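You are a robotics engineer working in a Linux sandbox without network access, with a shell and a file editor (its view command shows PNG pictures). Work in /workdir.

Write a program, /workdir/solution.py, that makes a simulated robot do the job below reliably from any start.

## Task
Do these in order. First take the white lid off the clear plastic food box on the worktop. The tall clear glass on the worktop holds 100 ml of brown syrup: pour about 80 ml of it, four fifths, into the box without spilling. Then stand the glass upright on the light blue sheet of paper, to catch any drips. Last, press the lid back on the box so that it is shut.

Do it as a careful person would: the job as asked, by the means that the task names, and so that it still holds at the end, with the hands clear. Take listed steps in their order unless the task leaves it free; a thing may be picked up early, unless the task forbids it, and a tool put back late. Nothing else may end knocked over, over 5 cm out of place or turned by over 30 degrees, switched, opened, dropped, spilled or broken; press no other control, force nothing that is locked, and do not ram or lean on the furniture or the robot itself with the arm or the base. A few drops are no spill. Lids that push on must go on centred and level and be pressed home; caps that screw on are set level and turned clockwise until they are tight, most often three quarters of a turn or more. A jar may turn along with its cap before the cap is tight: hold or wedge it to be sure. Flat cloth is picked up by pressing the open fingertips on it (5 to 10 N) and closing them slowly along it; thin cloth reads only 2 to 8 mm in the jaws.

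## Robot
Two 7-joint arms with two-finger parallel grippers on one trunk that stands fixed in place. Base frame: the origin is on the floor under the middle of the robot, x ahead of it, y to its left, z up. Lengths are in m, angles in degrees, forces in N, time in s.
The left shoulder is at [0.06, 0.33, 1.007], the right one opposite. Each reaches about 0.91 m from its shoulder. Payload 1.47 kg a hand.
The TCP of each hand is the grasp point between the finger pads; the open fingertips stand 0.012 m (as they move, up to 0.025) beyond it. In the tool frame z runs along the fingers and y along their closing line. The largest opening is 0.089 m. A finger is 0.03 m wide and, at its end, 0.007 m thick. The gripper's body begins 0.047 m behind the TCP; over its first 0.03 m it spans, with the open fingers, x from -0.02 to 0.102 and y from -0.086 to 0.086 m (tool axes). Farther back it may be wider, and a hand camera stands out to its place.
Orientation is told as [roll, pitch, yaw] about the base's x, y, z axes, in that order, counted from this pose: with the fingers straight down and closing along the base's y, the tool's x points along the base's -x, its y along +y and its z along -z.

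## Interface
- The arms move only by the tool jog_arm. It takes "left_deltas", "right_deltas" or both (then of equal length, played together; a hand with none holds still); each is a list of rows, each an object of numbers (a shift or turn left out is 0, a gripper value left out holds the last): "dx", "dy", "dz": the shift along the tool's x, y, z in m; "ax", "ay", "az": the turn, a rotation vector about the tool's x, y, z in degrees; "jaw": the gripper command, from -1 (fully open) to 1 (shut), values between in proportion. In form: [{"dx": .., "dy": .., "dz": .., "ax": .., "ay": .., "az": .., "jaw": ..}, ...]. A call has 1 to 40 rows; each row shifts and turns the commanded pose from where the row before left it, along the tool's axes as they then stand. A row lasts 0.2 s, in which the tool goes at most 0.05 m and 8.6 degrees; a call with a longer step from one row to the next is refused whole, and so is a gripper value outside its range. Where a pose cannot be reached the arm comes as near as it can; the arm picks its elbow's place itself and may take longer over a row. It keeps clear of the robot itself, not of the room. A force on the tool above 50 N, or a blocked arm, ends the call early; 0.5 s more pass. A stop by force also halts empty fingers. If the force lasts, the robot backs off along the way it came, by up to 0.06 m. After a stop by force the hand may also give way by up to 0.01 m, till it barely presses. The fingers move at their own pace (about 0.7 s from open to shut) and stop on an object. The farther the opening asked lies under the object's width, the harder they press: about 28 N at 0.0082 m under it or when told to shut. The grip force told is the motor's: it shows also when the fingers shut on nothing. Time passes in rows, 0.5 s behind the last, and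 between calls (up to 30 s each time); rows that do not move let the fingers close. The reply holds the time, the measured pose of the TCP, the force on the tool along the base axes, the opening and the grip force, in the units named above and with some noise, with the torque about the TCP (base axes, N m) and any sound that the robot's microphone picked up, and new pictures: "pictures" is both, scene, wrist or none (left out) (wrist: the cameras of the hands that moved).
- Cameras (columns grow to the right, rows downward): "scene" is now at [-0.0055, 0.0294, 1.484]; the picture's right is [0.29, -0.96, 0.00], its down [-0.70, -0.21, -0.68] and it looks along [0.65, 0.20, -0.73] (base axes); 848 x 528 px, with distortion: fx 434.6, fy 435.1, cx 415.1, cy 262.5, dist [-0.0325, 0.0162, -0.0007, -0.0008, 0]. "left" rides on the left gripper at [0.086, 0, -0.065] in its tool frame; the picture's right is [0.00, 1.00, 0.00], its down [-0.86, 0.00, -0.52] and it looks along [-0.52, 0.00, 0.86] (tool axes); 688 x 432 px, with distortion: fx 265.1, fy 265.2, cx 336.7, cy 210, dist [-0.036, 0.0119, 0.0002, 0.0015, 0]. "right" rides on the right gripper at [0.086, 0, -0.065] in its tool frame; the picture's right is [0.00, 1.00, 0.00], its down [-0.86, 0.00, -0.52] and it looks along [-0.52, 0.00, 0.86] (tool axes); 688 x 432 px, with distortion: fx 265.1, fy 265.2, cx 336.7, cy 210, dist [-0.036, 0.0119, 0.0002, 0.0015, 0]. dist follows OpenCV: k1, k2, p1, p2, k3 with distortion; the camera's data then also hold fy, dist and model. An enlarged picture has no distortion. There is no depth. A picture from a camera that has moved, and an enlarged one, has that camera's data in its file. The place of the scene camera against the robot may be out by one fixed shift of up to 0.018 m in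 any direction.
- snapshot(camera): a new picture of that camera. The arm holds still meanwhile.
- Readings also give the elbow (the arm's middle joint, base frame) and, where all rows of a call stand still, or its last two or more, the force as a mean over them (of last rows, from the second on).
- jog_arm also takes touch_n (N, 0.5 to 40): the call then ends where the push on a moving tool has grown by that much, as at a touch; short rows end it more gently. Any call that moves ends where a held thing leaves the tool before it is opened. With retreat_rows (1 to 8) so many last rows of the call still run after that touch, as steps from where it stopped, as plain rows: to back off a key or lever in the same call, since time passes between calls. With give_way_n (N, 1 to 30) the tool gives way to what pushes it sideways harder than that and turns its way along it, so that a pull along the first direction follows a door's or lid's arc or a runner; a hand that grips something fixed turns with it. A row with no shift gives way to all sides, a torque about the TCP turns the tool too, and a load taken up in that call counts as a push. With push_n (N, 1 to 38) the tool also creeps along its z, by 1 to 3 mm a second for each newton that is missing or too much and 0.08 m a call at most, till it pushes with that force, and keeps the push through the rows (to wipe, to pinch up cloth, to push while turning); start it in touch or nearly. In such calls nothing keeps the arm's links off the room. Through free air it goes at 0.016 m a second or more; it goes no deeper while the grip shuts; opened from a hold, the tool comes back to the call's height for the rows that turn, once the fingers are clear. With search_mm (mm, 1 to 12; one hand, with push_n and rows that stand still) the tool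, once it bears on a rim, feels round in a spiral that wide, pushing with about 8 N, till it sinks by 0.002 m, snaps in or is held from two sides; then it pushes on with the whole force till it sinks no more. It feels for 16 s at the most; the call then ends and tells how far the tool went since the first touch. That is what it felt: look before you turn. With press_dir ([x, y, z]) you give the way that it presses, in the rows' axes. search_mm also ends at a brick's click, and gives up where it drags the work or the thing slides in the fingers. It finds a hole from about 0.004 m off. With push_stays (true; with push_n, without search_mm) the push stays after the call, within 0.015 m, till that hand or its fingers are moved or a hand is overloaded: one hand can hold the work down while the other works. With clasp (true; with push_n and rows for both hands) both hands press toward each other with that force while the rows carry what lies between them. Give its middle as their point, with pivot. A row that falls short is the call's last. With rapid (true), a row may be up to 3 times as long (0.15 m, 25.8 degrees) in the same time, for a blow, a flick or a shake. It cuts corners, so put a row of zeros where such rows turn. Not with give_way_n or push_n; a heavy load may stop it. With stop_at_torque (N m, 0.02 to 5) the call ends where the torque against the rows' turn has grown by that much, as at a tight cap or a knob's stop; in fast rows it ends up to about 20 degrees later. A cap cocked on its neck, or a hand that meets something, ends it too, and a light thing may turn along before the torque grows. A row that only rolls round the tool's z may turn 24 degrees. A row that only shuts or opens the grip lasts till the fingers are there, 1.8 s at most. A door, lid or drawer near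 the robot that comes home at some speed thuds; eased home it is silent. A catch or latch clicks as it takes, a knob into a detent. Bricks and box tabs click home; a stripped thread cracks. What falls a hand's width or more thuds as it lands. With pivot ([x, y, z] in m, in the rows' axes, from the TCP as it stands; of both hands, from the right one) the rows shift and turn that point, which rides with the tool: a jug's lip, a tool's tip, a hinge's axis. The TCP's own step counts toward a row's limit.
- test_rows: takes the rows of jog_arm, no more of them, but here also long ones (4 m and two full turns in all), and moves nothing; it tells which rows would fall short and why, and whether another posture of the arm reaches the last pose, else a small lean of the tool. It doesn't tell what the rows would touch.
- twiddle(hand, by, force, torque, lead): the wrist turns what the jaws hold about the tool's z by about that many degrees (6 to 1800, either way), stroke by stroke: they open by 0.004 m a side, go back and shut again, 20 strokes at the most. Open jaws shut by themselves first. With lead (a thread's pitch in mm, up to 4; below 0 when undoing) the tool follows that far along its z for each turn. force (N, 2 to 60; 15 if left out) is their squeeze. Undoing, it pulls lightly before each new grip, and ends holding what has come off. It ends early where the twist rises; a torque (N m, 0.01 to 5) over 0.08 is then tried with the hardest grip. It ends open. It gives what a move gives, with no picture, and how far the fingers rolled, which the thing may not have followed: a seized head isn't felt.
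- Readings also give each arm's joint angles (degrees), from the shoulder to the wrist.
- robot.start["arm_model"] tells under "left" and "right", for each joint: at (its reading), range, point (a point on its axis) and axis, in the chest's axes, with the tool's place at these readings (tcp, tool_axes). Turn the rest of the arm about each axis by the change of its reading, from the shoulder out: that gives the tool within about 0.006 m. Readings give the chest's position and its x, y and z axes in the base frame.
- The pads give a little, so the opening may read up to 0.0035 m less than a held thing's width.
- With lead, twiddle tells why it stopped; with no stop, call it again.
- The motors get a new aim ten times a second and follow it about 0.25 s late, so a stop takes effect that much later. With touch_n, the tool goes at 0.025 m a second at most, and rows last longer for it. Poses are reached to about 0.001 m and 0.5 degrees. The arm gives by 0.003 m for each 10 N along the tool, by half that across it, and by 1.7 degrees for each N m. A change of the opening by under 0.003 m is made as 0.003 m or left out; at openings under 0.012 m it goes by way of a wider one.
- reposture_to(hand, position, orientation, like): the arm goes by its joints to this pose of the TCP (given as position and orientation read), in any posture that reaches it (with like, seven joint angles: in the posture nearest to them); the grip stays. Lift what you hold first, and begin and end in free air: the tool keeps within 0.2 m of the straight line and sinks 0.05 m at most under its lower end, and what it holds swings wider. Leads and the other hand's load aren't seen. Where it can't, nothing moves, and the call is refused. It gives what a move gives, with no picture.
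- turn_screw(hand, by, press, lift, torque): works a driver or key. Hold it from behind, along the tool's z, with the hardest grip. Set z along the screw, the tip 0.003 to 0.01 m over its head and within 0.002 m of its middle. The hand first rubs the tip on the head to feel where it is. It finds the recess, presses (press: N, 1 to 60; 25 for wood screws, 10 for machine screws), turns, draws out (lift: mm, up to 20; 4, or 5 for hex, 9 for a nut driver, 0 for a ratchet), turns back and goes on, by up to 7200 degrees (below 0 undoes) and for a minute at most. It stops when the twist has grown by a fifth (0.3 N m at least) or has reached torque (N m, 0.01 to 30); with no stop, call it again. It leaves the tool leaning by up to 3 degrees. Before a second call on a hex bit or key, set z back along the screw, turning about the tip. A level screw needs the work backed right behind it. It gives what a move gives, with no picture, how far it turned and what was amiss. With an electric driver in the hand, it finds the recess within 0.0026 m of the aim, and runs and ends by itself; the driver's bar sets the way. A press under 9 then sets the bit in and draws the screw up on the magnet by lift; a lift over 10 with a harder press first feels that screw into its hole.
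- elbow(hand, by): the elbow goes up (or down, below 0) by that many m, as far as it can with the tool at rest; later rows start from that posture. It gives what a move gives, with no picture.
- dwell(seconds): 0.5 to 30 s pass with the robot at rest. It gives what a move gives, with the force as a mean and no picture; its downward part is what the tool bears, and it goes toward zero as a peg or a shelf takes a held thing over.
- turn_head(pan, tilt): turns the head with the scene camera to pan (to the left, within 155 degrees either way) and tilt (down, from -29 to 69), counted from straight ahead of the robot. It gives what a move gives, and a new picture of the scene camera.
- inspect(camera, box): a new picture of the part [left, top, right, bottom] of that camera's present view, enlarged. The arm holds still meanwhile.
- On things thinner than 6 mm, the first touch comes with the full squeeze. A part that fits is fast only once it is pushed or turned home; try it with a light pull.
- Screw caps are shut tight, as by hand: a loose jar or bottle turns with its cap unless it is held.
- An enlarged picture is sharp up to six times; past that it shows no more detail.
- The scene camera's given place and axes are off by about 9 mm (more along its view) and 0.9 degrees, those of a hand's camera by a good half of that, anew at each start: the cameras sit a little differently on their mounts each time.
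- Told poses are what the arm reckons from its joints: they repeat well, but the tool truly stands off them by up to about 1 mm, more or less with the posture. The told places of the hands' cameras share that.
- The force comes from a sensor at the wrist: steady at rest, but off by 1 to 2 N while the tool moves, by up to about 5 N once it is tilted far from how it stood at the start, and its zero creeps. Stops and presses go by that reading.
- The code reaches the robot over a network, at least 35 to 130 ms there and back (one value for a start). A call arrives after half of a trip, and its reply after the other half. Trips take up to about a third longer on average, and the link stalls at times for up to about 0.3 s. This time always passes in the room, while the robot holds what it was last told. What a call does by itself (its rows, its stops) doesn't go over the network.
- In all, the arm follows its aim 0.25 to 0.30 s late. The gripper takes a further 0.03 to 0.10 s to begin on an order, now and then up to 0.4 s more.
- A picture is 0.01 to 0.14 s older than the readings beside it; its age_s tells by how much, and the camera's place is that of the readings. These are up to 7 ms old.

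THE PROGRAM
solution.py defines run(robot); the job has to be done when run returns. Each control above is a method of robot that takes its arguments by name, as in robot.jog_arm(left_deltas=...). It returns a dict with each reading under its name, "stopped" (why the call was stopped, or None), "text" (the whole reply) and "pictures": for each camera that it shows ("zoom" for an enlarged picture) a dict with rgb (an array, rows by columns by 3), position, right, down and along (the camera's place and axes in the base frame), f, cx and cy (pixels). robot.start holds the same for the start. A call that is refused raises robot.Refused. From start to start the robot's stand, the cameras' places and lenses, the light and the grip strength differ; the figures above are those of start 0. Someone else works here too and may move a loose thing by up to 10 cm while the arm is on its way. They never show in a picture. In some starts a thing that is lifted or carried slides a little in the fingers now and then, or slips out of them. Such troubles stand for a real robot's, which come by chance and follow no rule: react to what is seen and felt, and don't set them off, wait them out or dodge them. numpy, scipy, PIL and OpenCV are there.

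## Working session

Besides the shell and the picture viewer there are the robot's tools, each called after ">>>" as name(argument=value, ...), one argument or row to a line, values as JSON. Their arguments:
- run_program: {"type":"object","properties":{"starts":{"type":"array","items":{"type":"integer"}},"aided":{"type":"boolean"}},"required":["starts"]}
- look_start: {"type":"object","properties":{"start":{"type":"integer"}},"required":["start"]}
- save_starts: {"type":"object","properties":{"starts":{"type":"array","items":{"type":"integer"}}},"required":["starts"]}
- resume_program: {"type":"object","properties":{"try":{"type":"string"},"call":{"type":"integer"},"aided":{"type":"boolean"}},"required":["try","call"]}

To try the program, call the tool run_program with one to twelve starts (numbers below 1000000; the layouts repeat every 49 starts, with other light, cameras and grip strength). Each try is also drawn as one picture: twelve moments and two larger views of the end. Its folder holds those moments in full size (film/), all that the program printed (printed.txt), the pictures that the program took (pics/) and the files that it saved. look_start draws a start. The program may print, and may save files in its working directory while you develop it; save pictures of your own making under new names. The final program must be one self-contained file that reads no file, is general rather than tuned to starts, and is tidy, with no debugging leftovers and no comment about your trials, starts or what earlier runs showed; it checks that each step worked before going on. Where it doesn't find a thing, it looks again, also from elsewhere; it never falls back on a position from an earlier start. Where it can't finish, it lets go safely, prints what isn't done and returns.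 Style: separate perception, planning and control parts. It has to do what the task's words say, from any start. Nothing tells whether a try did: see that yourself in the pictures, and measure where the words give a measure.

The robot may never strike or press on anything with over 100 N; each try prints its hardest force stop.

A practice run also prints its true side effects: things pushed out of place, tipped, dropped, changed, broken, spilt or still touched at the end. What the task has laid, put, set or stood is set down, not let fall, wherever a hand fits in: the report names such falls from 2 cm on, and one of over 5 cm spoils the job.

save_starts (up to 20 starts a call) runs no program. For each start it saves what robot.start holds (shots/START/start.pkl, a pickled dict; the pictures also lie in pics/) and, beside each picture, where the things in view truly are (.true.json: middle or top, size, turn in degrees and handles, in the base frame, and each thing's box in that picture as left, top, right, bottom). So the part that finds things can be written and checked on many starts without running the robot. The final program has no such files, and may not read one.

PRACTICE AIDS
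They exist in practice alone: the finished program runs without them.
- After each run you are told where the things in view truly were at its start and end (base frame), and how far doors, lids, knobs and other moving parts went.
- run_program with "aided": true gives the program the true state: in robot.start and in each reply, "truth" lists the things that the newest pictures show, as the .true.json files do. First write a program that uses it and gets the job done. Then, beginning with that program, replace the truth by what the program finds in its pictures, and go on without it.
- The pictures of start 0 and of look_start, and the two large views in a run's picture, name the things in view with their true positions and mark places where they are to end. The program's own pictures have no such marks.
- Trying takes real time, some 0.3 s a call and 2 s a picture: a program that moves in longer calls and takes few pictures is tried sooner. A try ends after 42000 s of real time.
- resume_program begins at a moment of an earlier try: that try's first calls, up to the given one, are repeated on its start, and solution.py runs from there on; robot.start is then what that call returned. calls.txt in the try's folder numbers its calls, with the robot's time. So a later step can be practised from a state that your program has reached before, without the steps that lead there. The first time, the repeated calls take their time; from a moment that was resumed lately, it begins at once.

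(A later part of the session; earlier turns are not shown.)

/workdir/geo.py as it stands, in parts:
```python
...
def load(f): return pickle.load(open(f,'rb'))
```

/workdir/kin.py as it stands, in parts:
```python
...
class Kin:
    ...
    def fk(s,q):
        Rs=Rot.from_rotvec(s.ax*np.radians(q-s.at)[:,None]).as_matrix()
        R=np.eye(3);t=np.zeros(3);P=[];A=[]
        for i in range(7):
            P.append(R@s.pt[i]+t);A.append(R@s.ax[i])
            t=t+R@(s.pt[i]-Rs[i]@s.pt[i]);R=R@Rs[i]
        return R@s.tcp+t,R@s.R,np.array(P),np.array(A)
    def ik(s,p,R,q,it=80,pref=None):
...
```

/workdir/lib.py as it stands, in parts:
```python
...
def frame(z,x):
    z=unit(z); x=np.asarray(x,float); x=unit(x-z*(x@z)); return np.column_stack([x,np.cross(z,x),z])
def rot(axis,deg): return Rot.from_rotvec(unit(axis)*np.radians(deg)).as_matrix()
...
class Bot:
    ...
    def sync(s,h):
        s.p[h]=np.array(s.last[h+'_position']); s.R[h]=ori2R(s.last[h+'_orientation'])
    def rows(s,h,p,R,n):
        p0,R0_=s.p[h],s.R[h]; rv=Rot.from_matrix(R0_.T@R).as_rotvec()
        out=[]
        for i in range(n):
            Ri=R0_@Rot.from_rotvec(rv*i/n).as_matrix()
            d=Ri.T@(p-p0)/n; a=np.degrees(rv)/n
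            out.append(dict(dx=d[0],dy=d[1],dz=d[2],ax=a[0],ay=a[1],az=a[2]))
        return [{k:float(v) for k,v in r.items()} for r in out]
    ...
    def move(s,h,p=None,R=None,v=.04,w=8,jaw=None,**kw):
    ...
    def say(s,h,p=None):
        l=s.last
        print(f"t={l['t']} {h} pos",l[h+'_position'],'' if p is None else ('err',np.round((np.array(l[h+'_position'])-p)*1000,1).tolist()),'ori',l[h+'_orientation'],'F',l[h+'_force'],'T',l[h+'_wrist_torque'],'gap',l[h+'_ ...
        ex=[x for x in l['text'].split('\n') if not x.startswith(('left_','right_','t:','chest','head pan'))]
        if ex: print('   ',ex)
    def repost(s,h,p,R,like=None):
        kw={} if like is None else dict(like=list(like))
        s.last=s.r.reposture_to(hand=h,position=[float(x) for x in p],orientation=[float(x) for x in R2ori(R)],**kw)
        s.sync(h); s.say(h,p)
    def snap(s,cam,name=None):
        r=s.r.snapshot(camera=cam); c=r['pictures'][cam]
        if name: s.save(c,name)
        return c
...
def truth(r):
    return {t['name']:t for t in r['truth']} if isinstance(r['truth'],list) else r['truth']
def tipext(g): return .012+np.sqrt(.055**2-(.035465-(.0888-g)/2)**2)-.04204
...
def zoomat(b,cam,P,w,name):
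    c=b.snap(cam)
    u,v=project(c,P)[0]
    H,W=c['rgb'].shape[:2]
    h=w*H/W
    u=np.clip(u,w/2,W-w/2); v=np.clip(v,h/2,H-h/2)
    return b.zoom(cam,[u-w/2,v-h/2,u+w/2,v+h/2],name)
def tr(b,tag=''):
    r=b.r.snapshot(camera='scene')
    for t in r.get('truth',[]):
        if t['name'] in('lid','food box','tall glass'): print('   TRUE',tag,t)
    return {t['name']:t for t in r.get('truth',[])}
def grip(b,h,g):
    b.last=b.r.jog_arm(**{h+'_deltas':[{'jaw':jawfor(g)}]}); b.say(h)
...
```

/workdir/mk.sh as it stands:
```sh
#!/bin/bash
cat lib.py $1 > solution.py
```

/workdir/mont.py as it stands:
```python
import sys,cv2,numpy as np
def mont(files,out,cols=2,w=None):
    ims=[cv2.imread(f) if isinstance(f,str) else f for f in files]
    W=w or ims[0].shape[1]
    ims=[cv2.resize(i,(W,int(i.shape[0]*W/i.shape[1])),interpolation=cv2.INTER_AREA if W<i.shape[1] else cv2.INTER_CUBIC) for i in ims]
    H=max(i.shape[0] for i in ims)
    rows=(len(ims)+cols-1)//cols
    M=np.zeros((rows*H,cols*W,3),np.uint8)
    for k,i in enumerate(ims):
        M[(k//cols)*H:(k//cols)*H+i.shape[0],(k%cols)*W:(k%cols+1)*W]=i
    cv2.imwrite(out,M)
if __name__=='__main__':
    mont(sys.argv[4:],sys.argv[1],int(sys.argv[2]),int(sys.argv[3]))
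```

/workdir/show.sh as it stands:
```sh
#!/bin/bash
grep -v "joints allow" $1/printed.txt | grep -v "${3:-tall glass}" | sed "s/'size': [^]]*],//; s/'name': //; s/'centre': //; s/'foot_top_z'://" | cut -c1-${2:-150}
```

View /tmp/m.png

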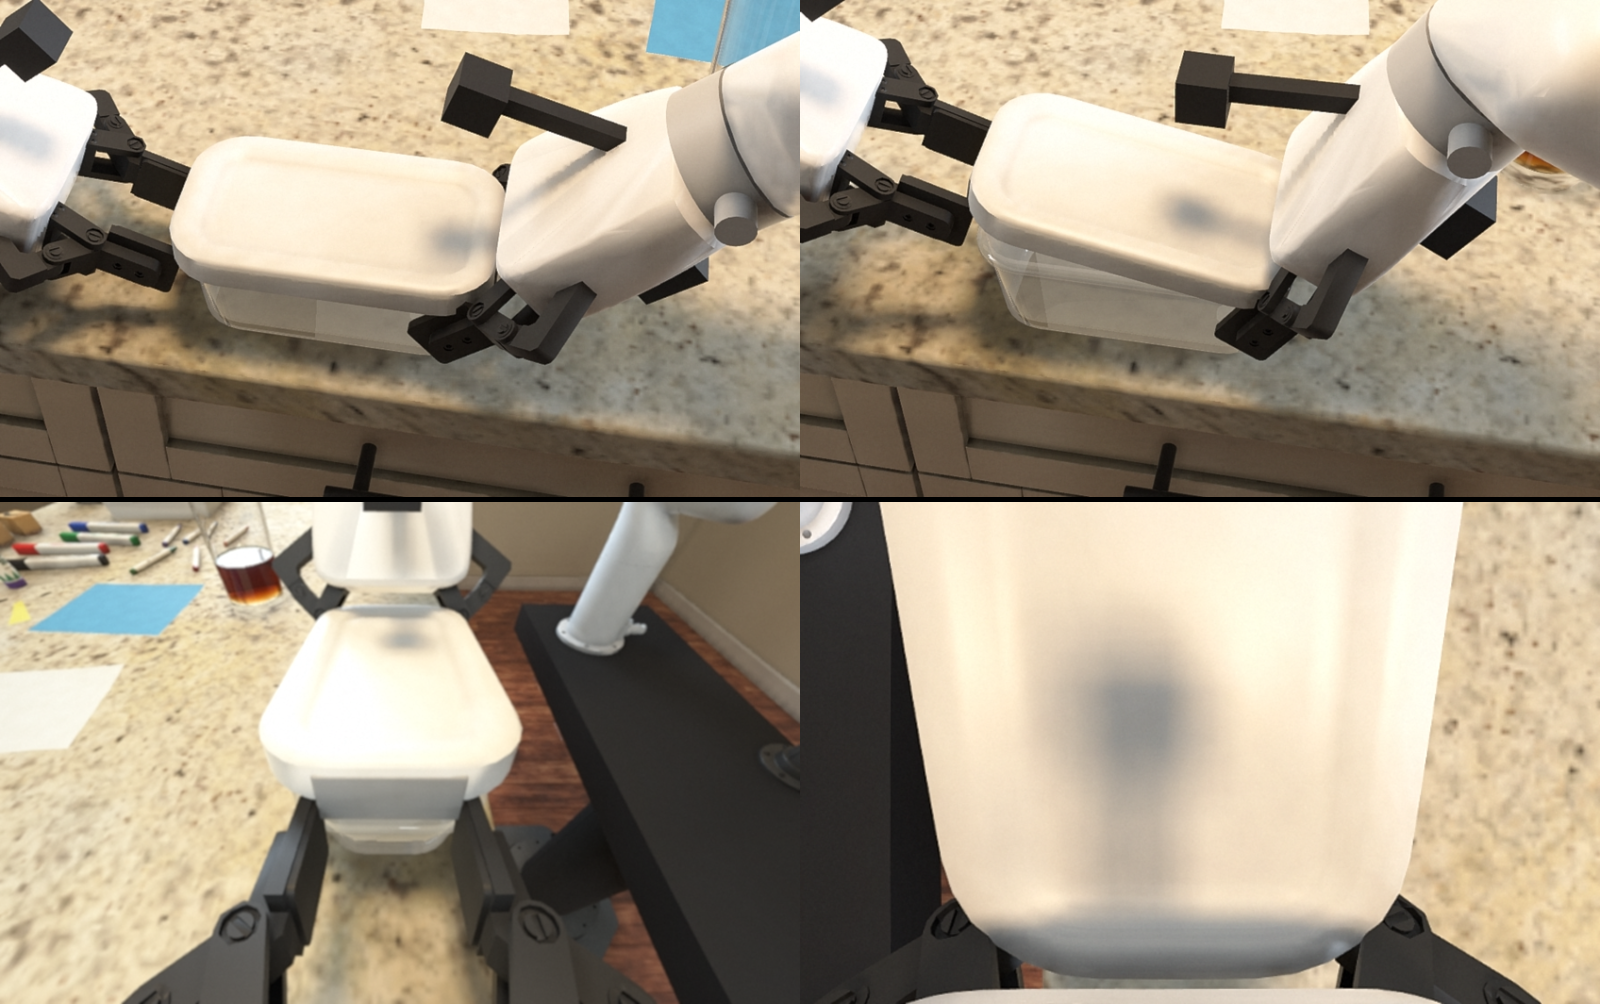

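```bash
cd /workdir && cat > /tmp/k1.py <<'EOF'
import sys; sys.path.insert(0,'/workdir')
from kin import *
d=pickle.load(open('shots/0/start.pkl','rb'))
K=Kin(d,'right')
print(K.lo,K.hi)
def HR(psi,al):
    p,a=np.radians([psi,al]); z=np.array([np.cos(p)*np.cos(a),np.sin(p)*np.cos(a),-np.sin(a)])
    x=np.array([np.cos(p)*np.sin(a),np.sin(p)*np.sin(a),np.cos(a)])
    return frame(z,x)
def path(q,a,b,n=15):
    for t in np.linspace(0,1,n):
        v=a+(b-a)*t
        q=K.ik(v[:3],HR(v[3],v[4]),q)
        if q is None: return None
    return q
for B in [(0.515,0.1),(0.465,0.05),(0.465,0.15),(0.415,0.1)]:
    bx,by=B
    q=np.array([39,12,-15,129,97,62,-137.])
    W=[[bx,by-.062,.942,90,24],[bx,by-.14,.96,90,24],[bx+.155-.05,by-.22-.09,1.03,60,15],[bx+.155,by-.22,1.02,60,15],[bx,by-.06,1.10,90,15],[bx,by-.06,1.08,90,60],[bx,by-.06,1.04,90,100],[bx,by-.06,1.10,90,15],[bx+.32,by-.22,1.02,50,15]]
    W=np.array(W,float); print(B)
    for a,b in zip(W[:-1],W[1:]):
        q=path(q,a,b)
        if q is None: print('fail');break
        P=K.fk(q)[2]
        print(b,np.round(q),'z',np.round(P[3:,2],3))
EOF
python /tmp/k1.py; cat shots/0/pics/000_scene.true.json
```

```text
[-175. -116. -175.   -3. -175.  -95. -175.] [175. 118. 175. 181. 175. 178. 175.]
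(0.515, 0.1)
[ 5.15e-01 -4.00e-02  9.60e-01  9.00e+01  2.40e+01] [  32.   11.  -22.  123.   82.   69. -130.] z [1.285 1.105 1.105 1.021]
[ 0.62 -0.21  1.03 60.   15.  ] [  23.    7.  -30.  123.   94.   66. -126.] z [1.293 1.137 1.137 1.069]
[ 0.67 -0.12  1.02 60.   15.  ] [  28.   17.  -25.  113.  104.   58. -125.] z [1.274 1.126 1.126 1.059]
[5.15e-01 4.00e-02 1.10e+00 9.00e+01 1.50e+01] [  37.    5.  -18.  115.   87.   67. -116.] z [1.295 1.196 1.196 1.139]
[5.15e-01 4.00e-02 1.08e+00 9.00e+01 6.00e+01] [ 45.   8. -16.  96.  32.  64. -72.] z [1.29  1.282 1.282 1.21 ]
[5.15e-01 4.00e-02 1.04e+00 9.00e+01 1.00e+02] [ 54.  31. -18.  63.   1.  93. -52.] z [1.233 1.291 1.291 1.188]
[5.15e-01 4.00e-02 1.10e+00 9.00e+01 1.50e+01] [  35.    4.  -16.  115.   87.   67. -116.] z [1.295 1.196 1.196 1.139]
[ 0.835 -0.12   1.02  50.    15.   ] [  22.   44.  -23.   74.  108.   50. -110.] z [1.185 1.109 1.109 1.059]
(0.465, 0.05)
[ 0.465 -0.09   0.96  90.    24.   ] [  30.    1.  -25.  135.   77.   69. -132.] z [1.299 1.107 1.107 1.021]
[ 0.57 -0.26  1.03 60.   15.  ] [  20.   -1.  -35.  131.   87.   69. -128.] z [1.301 1.139 1.139 1.069]
[ 0.62 -0.17  1.02 60.   15.  ] [  26.    7.  -29.  124.   99.   61. -128.] z [1.292 1.129 1.129 1.059]
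[ 4.65e-01 -1.00e-02  1.10e+00  9.00e+01  1.50e+01] [  36.   -8.  -19.  128.   83.   67. -117.] z [1.304 1.197 1.197 1.139]
[ 4.65e-01 -1.00e-02  1.08e+00  9.00e+01  6.00e+01] [ 36.  -5.  -8. 111.  29.  62. -73.] z [1.304 1.282 1.282 1.21 ]
[ 4.65e-01 -1.00e-02  1.04e+00  9.00e+01  1.00e+02] [ 43.  13.  -2.  88.  -7.  86. -48.] z [1.281 1.292 1.292 1.188]
[ 4.65e-01 -1.00e-02  1.10e+00  9.00e+01  1.50e+01] [  35.   -8.  -18.  128.   83.   67. -117.] z [1.304 1.197 1.197 1.139]
[ 0.785 -0.17   1.02  50.    15.   ] [  22.   33.  -26.   91.  109.   55. -117.] z [1.227 1.117 1.117 1.059]
(0.465, 0.15)
[4.65e-01 1.00e-02 9.60e-01 9.00e+01 2.40e+01] [  38.    5.  -17.  131.   87.   60. -130.] z [1.295 1.105 1.105 1.021]
[ 0.57 -0.16  1.03 60.   15.  ] [  28.   -4.  -27.  134.   98.   55. -129.] z [1.303 1.14  1.14  1.069]
[ 0.62 -0.07  1.02 60.   15.  ] [  34.    9.  -22.  121.  109.   50. -129.] z [1.289 1.13  1.13  1.059]
[ 0.465  0.09   1.1   90.    15.   ] [  43.   -0.  -13.  120.   91.   57. -116.] z [1.3   1.196 1.196 1.139]
[ 0.465  0.09   1.08  90.    60.   ] [ 47.   5. -10. 100.  29.  58. -64.] z [1.294 1.277 1.277 1.21 ]
[4.65e-01 9.00e-02 1.04e+00 9.00e+01 1.00e+02] [ 56.  31. -11.  63.  -1.  94. -44.] z [1.233 1.293 1.293 1.188]
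[ 0.465  0.09   1.1   90.    15.   ] [  41.   -0.  -11.  120.   91.   57. -116.] z [1.3   1.196 1.196 1.139]
[ 0.785 -0.07   1.02  50.    15.   ] [  28.   35.  -20.   87.  112.   44. -117.] z [1.219 1.117 1.117 1.059]
(0.415, 0.1)
[ 4.15e-01 -4.00e-02  9.60e-01  9.00e+01  2.40e+01] [  36.   -7.  -20.  143.   83.   60. -132.] z [1.304 1.107 1.107 1.021]
[ 0.52 -0.21  1.03 60.   15.  ] [  25.  -15.  -31.  143.   89.   57. -128.] z [1.302 1.14  1.14  1.069]
[ 0.57 -0.12  1.02 60.   15.  ] [  32.   -2.  -25.  133.  104.   52. -132.] z [1.302 1.133 1.133 1.059]
[4.15e-01 4.00e-02 1.10e+00 9.00e+01 1.50e+01] [  42.  -13.  -14.  134.   88.   57. -117.] z [1.304 1.197 1.197 1.139]
[4.15e-01 4.00e-02 1.08e+00 9.00e+01 6.00e+01] [ 38.  -8.  -0. 115.  28.  57. -65.] z [1.305 1.278 1.278 1.21 ]
[4.15e-01 4.00e-02 1.04e+00 9.00e+01 1.00e+02] [ 44.  13.   6.  87.  -8.  87. -39.] z [1.28  1.293 1.293 1.188]
[4.15e-01 4.00e-02 1.10e+00 9.00e+01 1.50e+01] [  41.  -13.  -13.  134.   88.   57. -117.] z [1.304 1.197 1.197 1.139]
[ 0.735 -0.12   1.02  50.    15.   ] [  29.   24.  -24.  103.  112.   49. -123.] z [1.254 1.124 1.124 1.059]
{"time_s": 0.0, "things": [{"name": "food box", "centre": [0.515, 0.1, 0.944], "size": [0.162, 0.09, 0.061], "yaw": -90.0, "tilt": 0, "foot_top_z": [0.914, 0.975], "box": [421, 265, 507, 296]}, {"name": "tall glass", "centre": [0.67, -0.12, 0.989], "size": [0.064, 0.062, 0.15], "yaw": -90.0, "tilt": 0, "foot_top_z": [0.914, 1.064], "box": [581, 163, 645, 252]}, {"name": "craft paper", "centre": [0.835, -0.12, 0.914], "corners": [[0.914, -0.069, 0.914], [0.763, -0.058, 0.914], [0.755, -0.172, 0.916], [0.907, -0.182, 0.914]], "top_z": 0.916, "own_corners": [[0.763, -0.058, 0.914], [0.755, -0.172, 0.916], [0.907, -0.182, 0.914], [0.914, -0.069, 0.914]], "lies_open":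 1.0, "box": [567, 165, 604, 210]}, {"name": "lid", "centre": [0.515, 0.1, 0.973], "size": [0.17, 0.098, 0.017], "yaw": -90.0, "tilt": 0, "foot_top_z": [0.965, 0.982], "box": [413, 221, 521, 283]}]}
```

```bash
cd /workdir && cat >> lib.py <<'EOF'
def HR(psi,al):
    p,a=np.radians([psi,al]); z=np.array([np.cos(p)*np.cos(a),np.sin(p)*np.cos(a),-np.sin(a)])
    x=np.array([np.cos(p)*np.sin(a),np.sin(p)*np.sin(a),np.cos(a)])
    return frame(z,x)
def arc(b,h,piv,axis,deg,w=4,shift=(0,0,0),**kw):
    n=max(1,int(np.ceil(abs(deg)/w))); p0=b.p[h].copy(); Rr=b.R[h].copy(); rows=[]; piv=np.array(piv)
    for k in range(1,n+1):
        Q=rot(axis,deg*k/n); p=piv+Q@(p0-piv)+np.array(shift)*k/n
        rows+=b.rows(h,p,Q@Rr,1); b.p[h],b.R[h]=p,Q@Rr
    for i in range(0,n,40):
        b.last=b.r.jog_arm(**{h+'_deltas':rows[i:i+40]},**kw)
    if b.last['stopped']: b.sync(h)
    b.say(h,b.p[h])
EOF
cat > e8.py <<'EOF'
def run(robot):
    b=Bot(robot)
    T=truth(robot.start)
    L=np.array(T['lid']['centre'])
    robot.turn_head(pan=5,tilt=45)
    R=HR(90,24)
    b.repost('right',L+[0,-.16,.1],R,like=[39,12,-15,129,97,62,-137])
    b.move('right',[L[0],L[1]-.13,.942],R)
    b.move('right',[L[0],L[1]-.062,.942],R,v=.008)
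    grip(b,'right',0)
    R=HR(-90,20)
    b.repost('left',L+[0,.2,.1],R,like=[-18,11,1,132,73,96,-145])
    grip(b,'left',.064)
    off=R@np.array([.015,0,tipext(.051)])
    tip=np.array([L[0],L[1]+.0785,.9620])
    b.move('left',tip-off+[0,.03,0])
    b.move('left',tip-off,v=.003)
    grip(b,'left',.0)
    tr(b)
    piv=np.array([L[0],L[1]-.056,.956])
    arc(b,'right',piv,[1,0,0],-26,w=2)
    print('LF',b.last['left_force'],b.last['left_wrist_torque']); tr(b)
    b.move('left',b.p['left']+[0,0,.004],v=.002)
    arc(b,'right',piv,[1,0,0],26,w=3)
    print('LF',b.last['left_force'],b.last['left_wrist_torque']); tr(b)
    for k in range(3):
        b.move('left',b.p['left']+[0,0,.012],v=.004)
        tr(b)
    zoomat(b,'scene',L,200,'s1')
    b.snap('left','l1');b.snap('right','r1')
    b.move('left',b.p['left']+[0,.2,0],v=.02)
    T=tr(b)
    grip(b,'right',.089)
    b.move('right',b.p['right']+[0,-.08,0],v=.02)
    b.snap('right','r2')
    G=np.array(T['tall glass']['centre']); G[2]=.914
    R=HR(60,15); P=G+[0,0,.105]
    b.move('right',b.p['right']+[0,-.06,.08])
    b.move('right',P-R[:,2]*.1,R)
    b.snap('right','r3')
    b.move('right',P-R[:,2]*.004,R,v=.01)
    grip(b,'right',0)
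    b.snap('right','r4')
    print(robot.dwell(seconds=1)['right_force'])
    b.move('right',b.p['right']+[0,0,.03],v=.01)
    print(robot.dwell(seconds=1)['right_force'])
    tr(b)
    zoomat(b,'scene',G+[0,0,.1],160,'s2')
    # lip in tool frame
    lip=b.R['right'].T@(G+[0,0,.18]+.0315*np.array([np.cos(np.radians(60)),np.sin(np.radians(60)),0])-b.p['right'])
    B=np.array(T['food box']['centre'])
    R=HR(90,15); 
    b.move('right',np.array([B[0],B[1]-.09,1.15])-R@lip,R,v=.02,w=4)
    R=HR(90,75); b.move('right',np.array([B[0],B[1]-.03,1.025])-R@lip,R,v=.02,w=4)
    tr(b)
    R=HR(90,85); b.move('right',np.array([B[0],B[1]-.025,1.01])-R@lip,R,v=.02,w=2)
    for t in (74,76,78,80,82,84):
        R=HR(90,15+t); b.move('right',np.array([B[0],B[1]-.025,1.005])-R@lip,R,v=.02,w=.5)
        for i in range(3): print(t,robot.dwell(seconds=1)['right_force'])
        tr(b)
        zoomat(b,'scene',B+[0,-.05,.05],240,f'p{t}')
        b.snap('right',f'q{t}')
    R=HR(90,75); b.move('right',np.array([B[0],B[1]-.025,1.025])-R@lip,R,v=.02,w=2)
    R=HR(90,15); 
    b.move('right',np.array([B[0],B[1]-.09,1.15])-R@lip,R,v=.02,w=4)
    R=HR(60,15); b.move('right',P-R[:,2]*.004+[0,0,.03],R,v=.02,w=4)
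    print(robot.dwell(seconds=1)['right_force'])
    zoomat(b,'scene',G+[0,0,.1],160,'s3')
    b.snap('right','r5')
    tr(b)
EOF
./mk.sh e8.py
```

```text
(no output)
```

>>> run_program(
  starts=[4],
  aided=true,
)

```text
start 4: the program ran to its end; ended at 108 s after 103 calls; force stops 0; side effects: jar of brushes is still touched; food box/cap is still touched; picture: runs/014_start4/film.png
truly, at the start (base frame, m): food box middle [0.465, 0.1, 0.944], turned -90.0 degrees; tall glass middle [0.62, -0.12, 0.989], turned -90.0 degrees; craft paper middle [0.785, -0.12, 0.914], its own corners [[0.713, -0.058, 0.914], [0.705, -0.172, 0.916], [0.857, -0.182, 0.914], [0.864, -0.069, 0.914]], 100% lying open; lid middle [0.465, 0.1, 0.973], turned -90.0 degrees
truly, at the end (base frame, m): food box middle [0.464, 0.132, 0.944], turned -90.0 degrees; tall glass middle [0.63, -0.101, 1.017], turned -92.0 degrees; craft paper middle [0.785, -0.12, 0.914], its own corners [[0.713, -0.058, 0.914], [0.705, -0.172, 0.916], [0.857, -0.182, 0.914], [0.864, -0.069, 0.914]], 100% lying open; lid middle [0.464, 0.3, 1.014], turned -90.0 degrees; crayon middle [0.692, -0.26, 0.918], turned -78.0 degrees; crayon middle [0.75, -0.255, 0.918], turned -69.0 degrees; crayon middle [0.808, -0.25, 0.918], turned -104.0 degrees; note paper middle [0.785, 0.05, 0.914], its own corners [[0.711, 0.094, 0.914], [0.72, -0.006, 0.916], [0.859, 0.006, 0.914], [0.85, 0.106, 0.914]], 100% lying open; middle cupboard drawer middle [0.693, 0.0, 0.79], slid to 0.0 (shut 0.0, open 0.575); paper offcut middle [0.903, -0.108, 0.914], its own corners [[0.878, -0.093, 0.914], [0.917, -0.132, 0.916], [0.923, -0.127, 0.915], [0.894, -0.08, 0.914]], 100% lying open; crayon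 middle [0.788, -0.36, 0.918], turned -96.0 degrees; top left drawer unit drawer middle [0.693, 0.5, 0.789], slid to 0.0 (shut 0.0, open 0.575); crayon middle [0.828, -0.35, 0.918], turned -81.0 degrees; glue cap middle [0.955, -0.175, 0.984], turned -70.0 degrees; marker middle [0.937, -0.232, 0.92], turned 9.0 degrees; paper strip middle [0.915, 0.015, 0.914], its own corners [[0.903, 0.091, 0.914], [0.895, -0.059, 0.916], [0.928, -0.061, 0.915], [0.935, 0.089, 0.914]], 100% lying open
truly, parts that move: middle cupboard drawer slides from 0 (shut) to 575 (open) mm: 0 at the start, 0 to 0 on the way, 0 at the end; glue slides from 0 (shut) to 20 (open) mm: 8 at the start, 8 to 8 on the way, 8 at the end; top left drawer unit drawer slides from 0 (shut) to 575 (open) mm: 0 at the start, 0 to 0 on the way, 0 at the end; glue stick knob turns from 0 (shut) to 1800 (open) degrees: 720 at the start, 720 to 720 on the way, 720 at the end; second left drawer unit drawer slides from 0 (shut) to 575 (open) mm: 0 at the start, 0 to 0 on the way, 0 at the end
 box', 'centre': [0.465, 0.101, 0.944], 'size': [0.162, 0.09, 0.061], 'yaw': -90.0, 'tilt': 0, 'foot_top_z': [0.914, 0.975]}
   TRUE  {'name': 'tall glass', 'centre': [0.465, -0.002, 1.024], 'size': [0.064, 0.062, 0.15], 'yaw': -17.0, 'tilt': 81, 'foot_top_z': [0.97, 1.078]}
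   TRUE  {'name': 'lid', 'centre': [0.464, 0.3, 1.014], 'size': [0.17, 0.098, 0.017], 'yaw': -90.0, 'tilt': 0, 'foot_top_z': [1.005, 1.022]}
t=90.6 right pos [0.4659, 0.0296, 1.0358] ('err', [0.9, 1.0, 0.2]) ori [0.3, -9.2, -90.3] F [-0.1, -0.4, -4.3] T [0.24, -0.01, 0.01] gap 0.0615 26.2 J [32.7, 18.9, 15.0, 81.1, -11.3, 87.3, -41.4] stop None
    ["right joints allow a turn about the tool's z of: [220.0, -140.0]"]
84 [-0.3, -0.3, -4.2]
84 [0.0, -0.3, -4.3]
84 [-0.2, -0.3, -4.2]
   TRUE  {'name': 'food box', 'centre': [0.465, 0.101, 0.944], 'size': [0.162, 0.09, 0.061], 'yaw': -90.0, 'tilt': 0, 'foot_top_z': [0.914, 0.975]}
   TRUE  {'name': 'tall glass', 'centre': [0.465, -0.001, 1.027], 'size': [0.064, 0.062, 0.15], 'yaw': -13.0, 'tilt': 83, 'foot_top_z': [0.976, 1.079]}
   TRUE  {'name': 'lid', 'centre': [0.464, 0.3, 1.014], 'size': [0.17, 0.098, 0.017], 'yaw': -90.0, 'tilt': 0, 'foot_top_z': [1.005, 1.022]}
t=98.6 right pos [0.4654, 0.0203, 1.0331] ('err', [0.4, 0.1, -0.5]) ori [0.1, 14.9, -90.0] F [0.2, 0.0, -4.5] T [0.19, 0.03, 0.01] gap 0.0615 26.5 J [22.5, 4.0, 14.2, 104.5, 12.2, 63.1, -58.1] stop None
    ["right joints allow a turn about the tool's z of: [230.0, -110.0]"]
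t=103.2 right pos [0.4655, -0.0224, 1.1061] ('err', [0.5, 2.0, 0.1]) ori [-0.3, 74.4, -90.7] F [-0.6, 1.6, -2.6] T [-0.44, -0.06, -0.08] gap 0.0612 25.9 J [15.6, -8.6, -2.1, 127.9, 82.3, 70.5, -116.0] stop None
    ["right joints allow a turn about the tool's z of: [290.0, -50.0]"]
t=105.8 right pos [0.6181, -0.123, 1.0504] ('err', [0.0, 0.3, 0.4]) ori [-0.6, 74.7, -120.7] F [-1.4, 2.3, -3.4] T [-0.33, 0.04, -0.33] gap 0.0612 26.6 J [11.4, 3.5, -5.4, 122.7, 99.1, 52.3, -124.0] stop None
    ["right joints allow a turn about the tool's z of: [300.0, -50.0]"]
[-1.4, 2.5, -3.2]
   TRUE  {'name': 'food box', 'centre': [0.464, 0.132, 0.944], 'size': [0.162, 0.09, 0.061], 'yaw': -90.0, 'tilt': 0, 'foot_top_z': [0.914, 0.975]}
   TRUE  {'name': 'tall glass', 'centre': [0.63, -0.101, 1.017], 'size': [0.064, 0.062, 0.15], 'yaw': -92.0, 'tilt': 25, 'foot_top_z': [0.932, 1.103]}
   TRUE  {'name': 'lid', 'centre': [0.464, 0.3, 1.014], 'size': [0.17, 0.098, 0.017], 'yaw': -90.0, 'tilt': 0, 'foot_top_z': [1.005, 1.022]}
```

```bash
cd /workdir && ./show.sh runs/014* 200 XXX
```

```text
t=3.6 right pos [0.4652, -0.0597, 1.0728] ('err', [0.2, 0.3, -0.2]) ori [-0.2, 66.2, -90.0] F [-0.3, 1.4, 1.3] T [-0.27, -0.05, -0.03] gap 0.0887 0.1 J [17.7, -9.1, -7.5, 128.8, 72.2, 69.6, -114.4] st
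t=5.0 right pos [0.4647, -0.031, 0.9421] ('err', [-0.3, -1.0, 0.1]) ori [0.0, 66.1, -90.1] F [-0.3, 1.1, 1.5] T [-0.28, -0.03, -0.05] gap 0.0887 0.0 J [19.9, 4.8, -4.8, 133.6, 84.4, 62.8, -133.7] stop
t=7.4 right pos [0.4656, 0.0375, 0.9418] ('err', [0.6, -0.5, -0.2]) ori [-0.1, 66.0, -90.2] F [-0.7, 1.0, 1.3] T [-0.25, -0.06, -0.08] gap 0.0887 0.1 J [24.8, 8.7, 0.2, 128.7, 90.7, 55.7, -132.2] stop
t=9.1 right pos [0.4657, 0.0372, 0.9421]  ori [-0.1, 66.0, -90.3] F [-0.7, 0.7, 1.4] T [-0.17, -0.05, -0.08] gap 0.0789 28.0 J [24.8, 8.7, 0.2, 128.8, 90.7, 55.7, -132.2] stop None
t=11.4 left pos [0.4652, 0.3004, 1.0728] ('err', [0.2, 0.4, -0.2]) ori [0.8, 70.1, 90.6] F [0.1, -0.2, -0.2] T [-0.01, 0.0, -0.03] gap 0.0887 0.1 J [-14.4, 0.7, -14.0, 118.3, 58.1, 103.3, -127.7] stop
t=12.4 left pos [0.4652, 0.3002, 1.0728]  ori [0.7, 70.0, 90.6] F [0.1, -0.4, -0.3] T [-0.03, 0.0, -0.03] gap 0.0639 0.0 J [-14.4, 0.7, -14.0, 118.3, 58.1, 103.2, -127.7] stop None
t=13.8 left pos [0.4657, 0.2343, 0.9556] ('err', [0.7, -0.4, 0.0]) ori [0.1, 70.1, 90.0] F [0.0, 0.0, -0.2] T [-0.02, 0.0, 0.0] gap 0.0639 0.1 J [-9.4, 6.6, -9.0, 130.5, 64.0, 88.0, -139.9] stop None
t=16.4 left pos [0.4655, 0.2046, 0.9552] ('err', [0.5, -0.1, -0.4]) ori [0.2, 69.9, 90.1] F [0.0, 0.2, -0.5] T [-0.08, 0.0, -0.01] gap 0.0639 0.0 J [-7.0, 5.1, -6.9, 132.5, 66.8, 84.6, -139.0] stop No
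t=17.9 left pos [0.4654, 0.2047, 0.9553]  ori [0.1, 69.9, 90.1] F [0.1, 0.6, -0.4] T [-0.08, -0.01, -0.02] gap 0.05 27.6 J [-7.0, 5.0, -6.9, 132.6, 66.8, 84.6, -139.0] stop None
   TRUE  {'food box', [0.465, 0.1, 0.944],  'yaw': -90.0, 'tilt': 0,  [0.914, 0.975]}
   TRUE  {'tall glass', [0.62, -0.12, 0.989],  'yaw': -90.0, 'tilt': 0,  [0.914, 1.064]}
   TRUE  {'lid', [0.465, 0.1, 0.973],  'yaw': -90.0, 'tilt': 0,  [0.965, 0.982]}
t=21.2 right pos [0.4658, 0.0318, 0.9471] ('err', [0.8, -0.7, 1.1]) ori [0.1, 39.9, -90.3] F [0.2, 1.6, 2.8] T [0.0, -0.01, -0.16] gap 0.0789 26.9 J [30.9, 4.4, 1.8, 124.3, 54.6, 41.1, -96.5] stop Non
LF [0.3, -0.8, 2.5] [-0.09, 0.01, 0.0]
   TRUE  {'food box', [0.465, 0.099, 0.944],  'yaw': -90.0, 'tilt': 0,  [0.914, 0.975]}
   TRUE  {'tall glass', [0.62, -0.12, 0.989],  'yaw': -90.0, 'tilt': 0,  [0.914, 1.064]}
   TRUE  {'lid', [0.465, 0.1, 0.975],  'yaw': -90.0, 'tilt': 1,  [0.966, 0.985]}
t=22.5 left pos [0.4657, 0.2047, 0.9593] ('err', [0.7, 0.0, -0.3]) ori [0.0, 69.7, 89.8] F [-0.8, -0.3, -1.0] T [0.02, -0.04, -0.05] gap 0.05 27.7 J [-7.0, 4.6, -6.8, 132.3, 66.5, 84.8, -138.3] stop N
t=24.9 right pos [0.4657, 0.0379, 0.9415] ('err', [0.7, -0.1, -0.5]) ori [0.2, 65.5, -89.9] F [0.0, 1.2, 3.2] T [-0.3, -0.13, -0.06] gap 0.0784 27.5 J [24.3, 8.6, 1.0, 128.6, 90.2, 55.2, -131.8] stop 
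LF [0.1, 0.2, -0.3] [-0.02, 0.0, -0.03]
   TRUE  {'food box', [0.465, 0.101, 0.946],  'yaw': -90.0, 'tilt': 1,  [0.914, 0.978]}
   TRUE  {'tall glass', [0.62, -0.12, 0.989],  'yaw': -90.0, 'tilt': 0,  [0.914, 1.064]}
   TRUE  {'lid', [0.466, 0.101, 0.978],  'yaw': -90.0, 'tilt': 0,  [0.969, 0.987]}
t=26.3 left pos [0.4656, 0.2051, 0.9718] ('err', [0.6, 0.4, 0.2]) ori [0.0, 69.9, 90.0] F [-0.1, 0.2, -0.7] T [-0.03, -0.01, 0.0] gap 0.05 27.9 J [-7.1, 3.0, -6.9, 132.1, 66.3, 85.5, -136.8] stop None
   TRUE  {'food box', [0.465, 0.101, 0.946],  'yaw': -90.0, 'tilt': 1,  [0.914, 0.978]}
   TRUE  {'tall glass', [0.62, -0.12, 0.989],  'yaw': -90.0, 'tilt': 0,  [0.914, 1.064]}
   TRUE  {'lid', [0.465, 0.101, 0.991],  'yaw': -90.0, 'tilt': 0,  [0.982, 1.0]}
t=27.8 left pos [0.4654, 0.2052, 0.9834] ('err', [0.4, 0.5, -0.2]) ori [0.1, 69.9, 90.1] F [0.4, 0.3, -0.6] T [-0.02, 0.02, -0.07] gap 0.05 27.4 J [-7.2, 1.7, -7.0, 131.8, 66.0, 86.2, -135.2] stop Non
   TRUE  {'food box', [0.465, 0.101, 0.946],  'yaw': -90.0, 'tilt': 1,  [0.914, 0.978]}
   TRUE  {'tall glass', [0.62, -0.12, 0.989],  'yaw': -90.0, 'tilt': 0,  [0.914, 1.064]}
   TRUE  {'lid', [0.466, 0.1, 1.002],  'yaw': -90.0, 'tilt': 0,  [0.993, 1.011]}
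t=29.3 left pos [0.465, 0.2049, 0.9953] ('err', [0.0, 0.2, -0.3]) ori [0.1, 69.9, 90.0] F [0.1, 0.2, -0.8] T [-0.04, 0.0, -0.04] gap 0.05 28.0 J [-7.2, 0.4, -7.0, 131.4, 65.7, 86.8, -133.6] stop None
   TRUE  {'food box', [0.465, 0.101, 0.946],  'yaw': -90.0, 'tilt': 1,  [0.914, 0.978]}
   TRUE  {'tall glass', [0.62, -0.12, 0.989],  'yaw': -90.0, 'tilt': 0,  [0.914, 1.064]}
   TRUE  {'lid', [0.465, 0.1, 1.014],  'yaw': -90.0, 'tilt': 0,  [1.005, 1.023]}
t=32.3 left pos [0.4642, 0.4052, 0.9951] ('err', [-0.8, 0.5, -0.5]) ori [0.2, 69.9, 90.1] F [0.0, 0.0, -0.5] T [0.01, 0.0, -0.01] gap 0.05 28.3 J [-22.8, 17.5, -18.2, 108.9, 52.2, 109.6, -141.5] stop 
   TRUE  {'food box', [0.465, 0.101, 0.946],  'yaw': -90.0, 'tilt': 1,  [0.914, 0.978]}
   TRUE  {'tall glass', [0.62, -0.12, 0.989],  'yaw': -90.0, 'tilt': 0,  [0.914, 1.064]}
   TRUE  {'lid', [0.464, 0.301, 1.014],  'yaw': -90.0, 'tilt': 0,  [1.005, 1.023]}
t=33.3 right pos [0.4656, 0.0378, 0.9416]  ori [0.2, 65.6, -89.9] F [-0.5, 1.2, 0.9] T [-0.21, -0.06, -0.05] gap 0.0884 0.1 J [24.2, 8.7, 1.0, 128.6, 90.3, 55.3, -132.0] stop None
t=34.7 right pos [0.4646, -0.0422, 0.9425] ('err', [-0.4, -0.2, 0.5]) ori [0.2, 65.7, -89.9] F [-0.3, 1.4, 1.5] T [-0.3, -0.04, -0.04] gap 0.0884 0.1 J [17.8, 4.1, -4.2, 134.2, 82.9, 63.4, -133.6] sto
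t=36.0 right pos [0.4648, -0.1018, 1.022] ('err', [-0.2, 0.2, 0.0]) ori [0.1, 65.6, -90.0] F [-0.6, 1.7, 1.1] T [-0.27, -0.07, -0.07] gap 0.0884 0.0 J [12.7, -6.4, -8.8, 133.0, 71.3, 72.1, -122.9] sto
t=38.2 right pos [0.5707, -0.203, 1.0453] ('err', [-1.0, 0.7, 0.4]) ori [0.2, 74.7, -120.1] F [-1.0, 2.5, 1.0] T [-0.25, 0.01, -0.3] gap 0.0884 0.1 J [7.8, -5.0, -13.6, 132.9, 91.7, 60.6, -125.5] stop
t=41.6 right pos [0.6177, -0.125, 1.0204] ('err', [-0.4, -1.7, 0.4]) ori [0.3, 74.7, -120.1] F [-1.2, 2.5, 0.7] T [-0.2, -0.03, -0.32] gap 0.0884 0.1 J [13.3, 6.0, -7.7, 124.1, 102.3, 53.4, -129.0] st
t=42.8 right pos [0.6178, -0.125, 1.0204]  ori [0.0, 74.7, -120.4] F [-1.1, 1.1, 0.9] T [-0.25, -0.01, -0.32] gap 0.0621 28.1 J [13.3, 6.0, -7.7, 124.1, 102.3, 53.3, -128.9] stop None
[-1.0, 0.9, 0.9]
t=45.9 right pos [0.6175, -0.1244, 1.0502] ('err', [-0.6, -1.1, 0.2]) ori [1.0, 74.7, -119.3] F [-1.0, 2.7, -3.7] T [-0.21, -0.03, -0.3] gap 0.0621 28.3 J [13.4, 3.2, -7.5, 123.0, 99.5, 52.2, -124.6] 
[-1.0, 3.0, -3.5]
   TRUE  {'food box', [0.465, 0.101, 0.944],  'yaw': -90.0, 'tilt': 0,  [0.914, 0.975]}
   TRUE  {'tall glass', [0.62, -0.12, 1.019],  'yaw': -90.0, 'tilt': 0,  [0.943, 1.094]}
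   TRUE  {'lid', [0.464, 0.3, 1.014],  'yaw': -90.0, 'tilt': 0,  [1.005, 1.023]}
t=50.2 right pos [0.465, -0.0243, 1.1054] ('err', [0.0, 0.1, -0.6]) ori [-0.2, 74.7, -90.7] F [-0.8, 1.4, -2.6] T [-0.31, -0.06, -0.1] gap 0.0615 26.8 J [16.8, -8.8, -3.6, 128.2, 82.4, 70.5, -116.4] s
t=54.0 right pos [0.4656, 0.0151, 1.0334] ('err', [0.6, -0.1, -0.2]) ori [0.2, 14.8, -90.2] F [-0.4, 0.1, -3.6] T [0.16, -0.07, -0.02] gap 0.0615 26.4 J [22.8, 3.3, 13.3, 105.3, 12.4, 63.0, -58.6] sto
   TRUE  {'food box', [0.465, 0.101, 0.944],  'yaw': -90.0, 'tilt': 0,  [0.914, 0.975]}
   TRUE  {'tall glass', [0.465, -0.01, 1.013],  'yaw': -44.0, 'tilt': 59,  [0.938, 1.088]}
   TRUE  {'lid', [0.464, 0.3, 1.014],  'yaw': -90.0, 'tilt': 0,  [1.005, 1.023]}
t=55.7 right pos [0.4658, 0.0214, 1.0271] ('err', [0.8, -1.2, -1.1]) ori [0.2, 4.9, -90.4] F [-0.5, -0.3, -3.5] T [0.22, -0.08, 0.0] gap 0.0615 26.4 J [26.1, 9.0, 14.5, 97.3, 1.4, 70.7, -49.6] stop No
t=57.9 right pos [0.4658, 0.0242, 1.0258] ('err', [0.8, 0.2, -1.1]) ori [0.1, 0.8, -90.2] F [-0.1, 0.0, -4.1] T [0.2, -0.02, 0.0] gap 0.0615 26.7 J [27.7, 11.6, 14.8, 93.5, -2.5, 74.6, -47.0] stop Non
74 [-0.2, -0.1, -4.1]
74 [-0.2, -0.1, -4.2]
74 [-0.2, -0.2, -4.1]
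   TRUE  {'food box', [0.465, 0.101, 0.944],  'yaw': -90.0, 'tilt': 0,  [0.914, 0.975]}
   TRUE  {'tall glass', [0.466, -0.005, 1.012],  'yaw': -29.0, 'tilt': 73,  [0.95, 1.075]}
   TRUE  {'lid', [0.464, 0.3, 1.014],  'yaw': -90.0, 'tilt': 0,  [1.005, 1.023]}
t=64.4 right pos [0.4655, 0.0249, 1.0281] ('err', [0.5, 0.1, -0.6]) ori [-0.1, -1.3, -90.2] F [-0.3, -0.4, -4.1] T [0.26, -0.04, 0.0] gap 0.0615 26.7 J [28.6, 13.1, 14.9, 90.9, -4.3, 77.5, -45.7] stop
76 [-0.2, -0.4, -4.2]
76 [-0.2, -0.4, -4.2]
76 [-0.3, -0.4, -4.2]
   TRUE  {'food box', [0.465, 0.101, 0.944],  'yaw': -90.0, 'tilt': 0,  [0.914, 0.975]}
   TRUE  {'tall glass', [0.465, -0.004, 1.016],  'yaw': -26.0, 'tilt': 75,  [0.955, 1.076]}
   TRUE  {'lid', [0.464, 0.3, 1.014],  'yaw': -90.0, 'tilt': 0,  [1.005, 1.023]}
t=71.2 right pos [0.4661, 0.0254, 1.0304] ('err', [1.1, -0.2, -0.1]) ori [0.1, -3.0, -90.3] F [-0.3, -0.2, -3.6] T [0.22, -0.03, 0.01] gap 0.0615 26.3 J [29.4, 14.2, 14.9, 88.9, -6.0, 79.5, -44.5] sto
78 [-0.3, -0.2, -3.7]
78 [-0.3, -0.1, -3.7]
78 [-0.3, -0.1, -3.7]
   TRUE  {'food box', [0.465, 0.101, 0.944],  'yaw': -90.0, 'tilt': 0,  [0.914, 0.975]}
   TRUE  {'tall glass', [0.466, -0.004, 1.019],  'yaw': -23.0, 'tilt': 77,  [0.96, 1.077]}
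   TRUE  {'lid', [0.464, 0.3, 1.014],  'yaw': -90.0, 'tilt': 0,  [1.005, 1.023]}
t=77.7 right pos [0.4652, 0.0275, 1.0313] ('err', [0.2, 0.9, -0.9]) ori [-0.1, -5.2, -90.2] F [-0.3, -0.2, -3.8] T [0.22, -0.04, 0.0] gap 0.0615 26.1 J [30.4, 15.9, 15.0, 86.1, -7.7, 82.3, -43.5] stop
80 [-0.2, -0.3, -3.8]
80 [-0.2, -0.3, -3.8]
80 [-0.2, -0.3, -3.8]
   TRUE  {'food box', [0.465, 0.101, 0.944],  'yaw': -90.0, 'tilt': 0,  [0.914, 0.975]}
   TRUE  {'tall glass', [0.465, -0.003, 1.021],  'yaw': -20.0, 'tilt': 79,  [0.964, 1.077]}
   TRUE  {'lid', [0.464, 0.3, 1.014],  'yaw': -90.0, 'tilt': 0,  [1.005, 1.022]}
t=84.1 right pos [0.4656, 0.0278, 1.0333] ('err', [0.6, 0.3, -0.6]) ori [0.1, -7.1, -90.3] F [-0.3, -0.1, -4.0] T [0.21, -0.03, 0.01] gap 0.0615 26.4 J [31.4, 17.2, 15.0, 83.9, -9.4, 84.6, -42.4] stop
82 [-0.4, -0.1, -4.0]
82 [-0.3, -0.1, -4.0]
82 [-0.4, -0.1, -3.9]
   TRUE  {'food box', [0.465, 0.101, 0.944],  'yaw': -90.0, 'tilt': 0,  [0.914, 0.975]}
   TRUE  {'tall glass', [0.465, -0.002, 1.024],  'yaw': -17.0, 'tilt': 81,  [0.97, 1.078]}
   TRUE  {'lid', [0.464, 0.3, 1.014],  'yaw': -90.0, 'tilt': 0,  [1.005, 1.022]}
t=90.6 right pos [0.4659, 0.0296, 1.0358] ('err', [0.9, 1.0, 0.2]) ori [0.3, -9.2, -90.3] F [-0.1, -0.4, -4.3] T [0.24, -0.01, 0.01] gap 0.0615 26.2 J [32.7, 18.9, 15.0, 81.1, -11.3, 87.3, -41.4] stop
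84 [-0.3, -0.3, -4.2]
84 [0.0, -0.3, -4.3]
84 [-0.2, -0.3, -4.2]
   TRUE  {'food box', [0.465, 0.101, 0.944],  'yaw': -90.0, 'tilt': 0,  [0.914, 0.975]}
   TRUE  {'tall glass', [0.465, -0.001, 1.027],  'yaw': -13.0, 'tilt': 83,  [0.976, 1.079]}
   TRUE  {'lid', [0.464, 0.3, 1.014],  'yaw': -90.0, 'tilt': 0,  [1.005, 1.022]}
t=98.6 right pos [0.4654, 0.0203, 1.0331] ('err', [0.4, 0.1, -0.5]) ori [0.1, 14.9, -90.0] F [0.2, 0.0, -4.5] T [0.19, 0.03, 0.01] gap 0.0615 26.5 J [22.5, 4.0, 14.2, 104.5, 12.2, 63.1, -58.1] stop No
t=103.2 right pos [0.4655, -0.0224, 1.1061] ('err', [0.5, 2.0, 0.1]) ori [-0.3, 74.4, -90.7] F [-0.6, 1.6, -2.6] T [-0.44, -0.06, -0.08] gap 0.0612 25.9 J [15.6, -8.6, -2.1, 127.9, 82.3, 70.5, -116.0]
t=105.8 right pos [0.6181, -0.123, 1.0504] ('err', [0.0, 0.3, 0.4]) ori [-0.6, 74.7, -120.7] F [-1.4, 2.3, -3.4] T [-0.33, 0.04, -0.33] gap 0.0612 26.6 J [11.4, 3.5, -5.4, 122.7, 99.1, 52.3, -124.0] s
[-1.4, 2.5, -3.2]
   TRUE  {'food box', [0.464, 0.132, 0.944],  'yaw': -90.0, 'tilt': 0,  [0.914, 0.975]}
   TRUE  {'tall glass', [0.63, -0.101, 1.017],  'yaw': -92.0, 'tilt': 25,  [0.932, 1.103]}
   TRUE  {'lid', [0.464, 0.3, 1.014],  'yaw': -90.0, 'tilt': 0,  [1.005, 1.022]}
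```

```bash
cd /workdir/runs/014* && python ../../mont.py /tmp/m.png 3 640 s2.png p74.png p78.png p80.png p84.png s3.png q74.png q78.png q84.png r3.png r4.png r5.png
```

```text
(no output)
```

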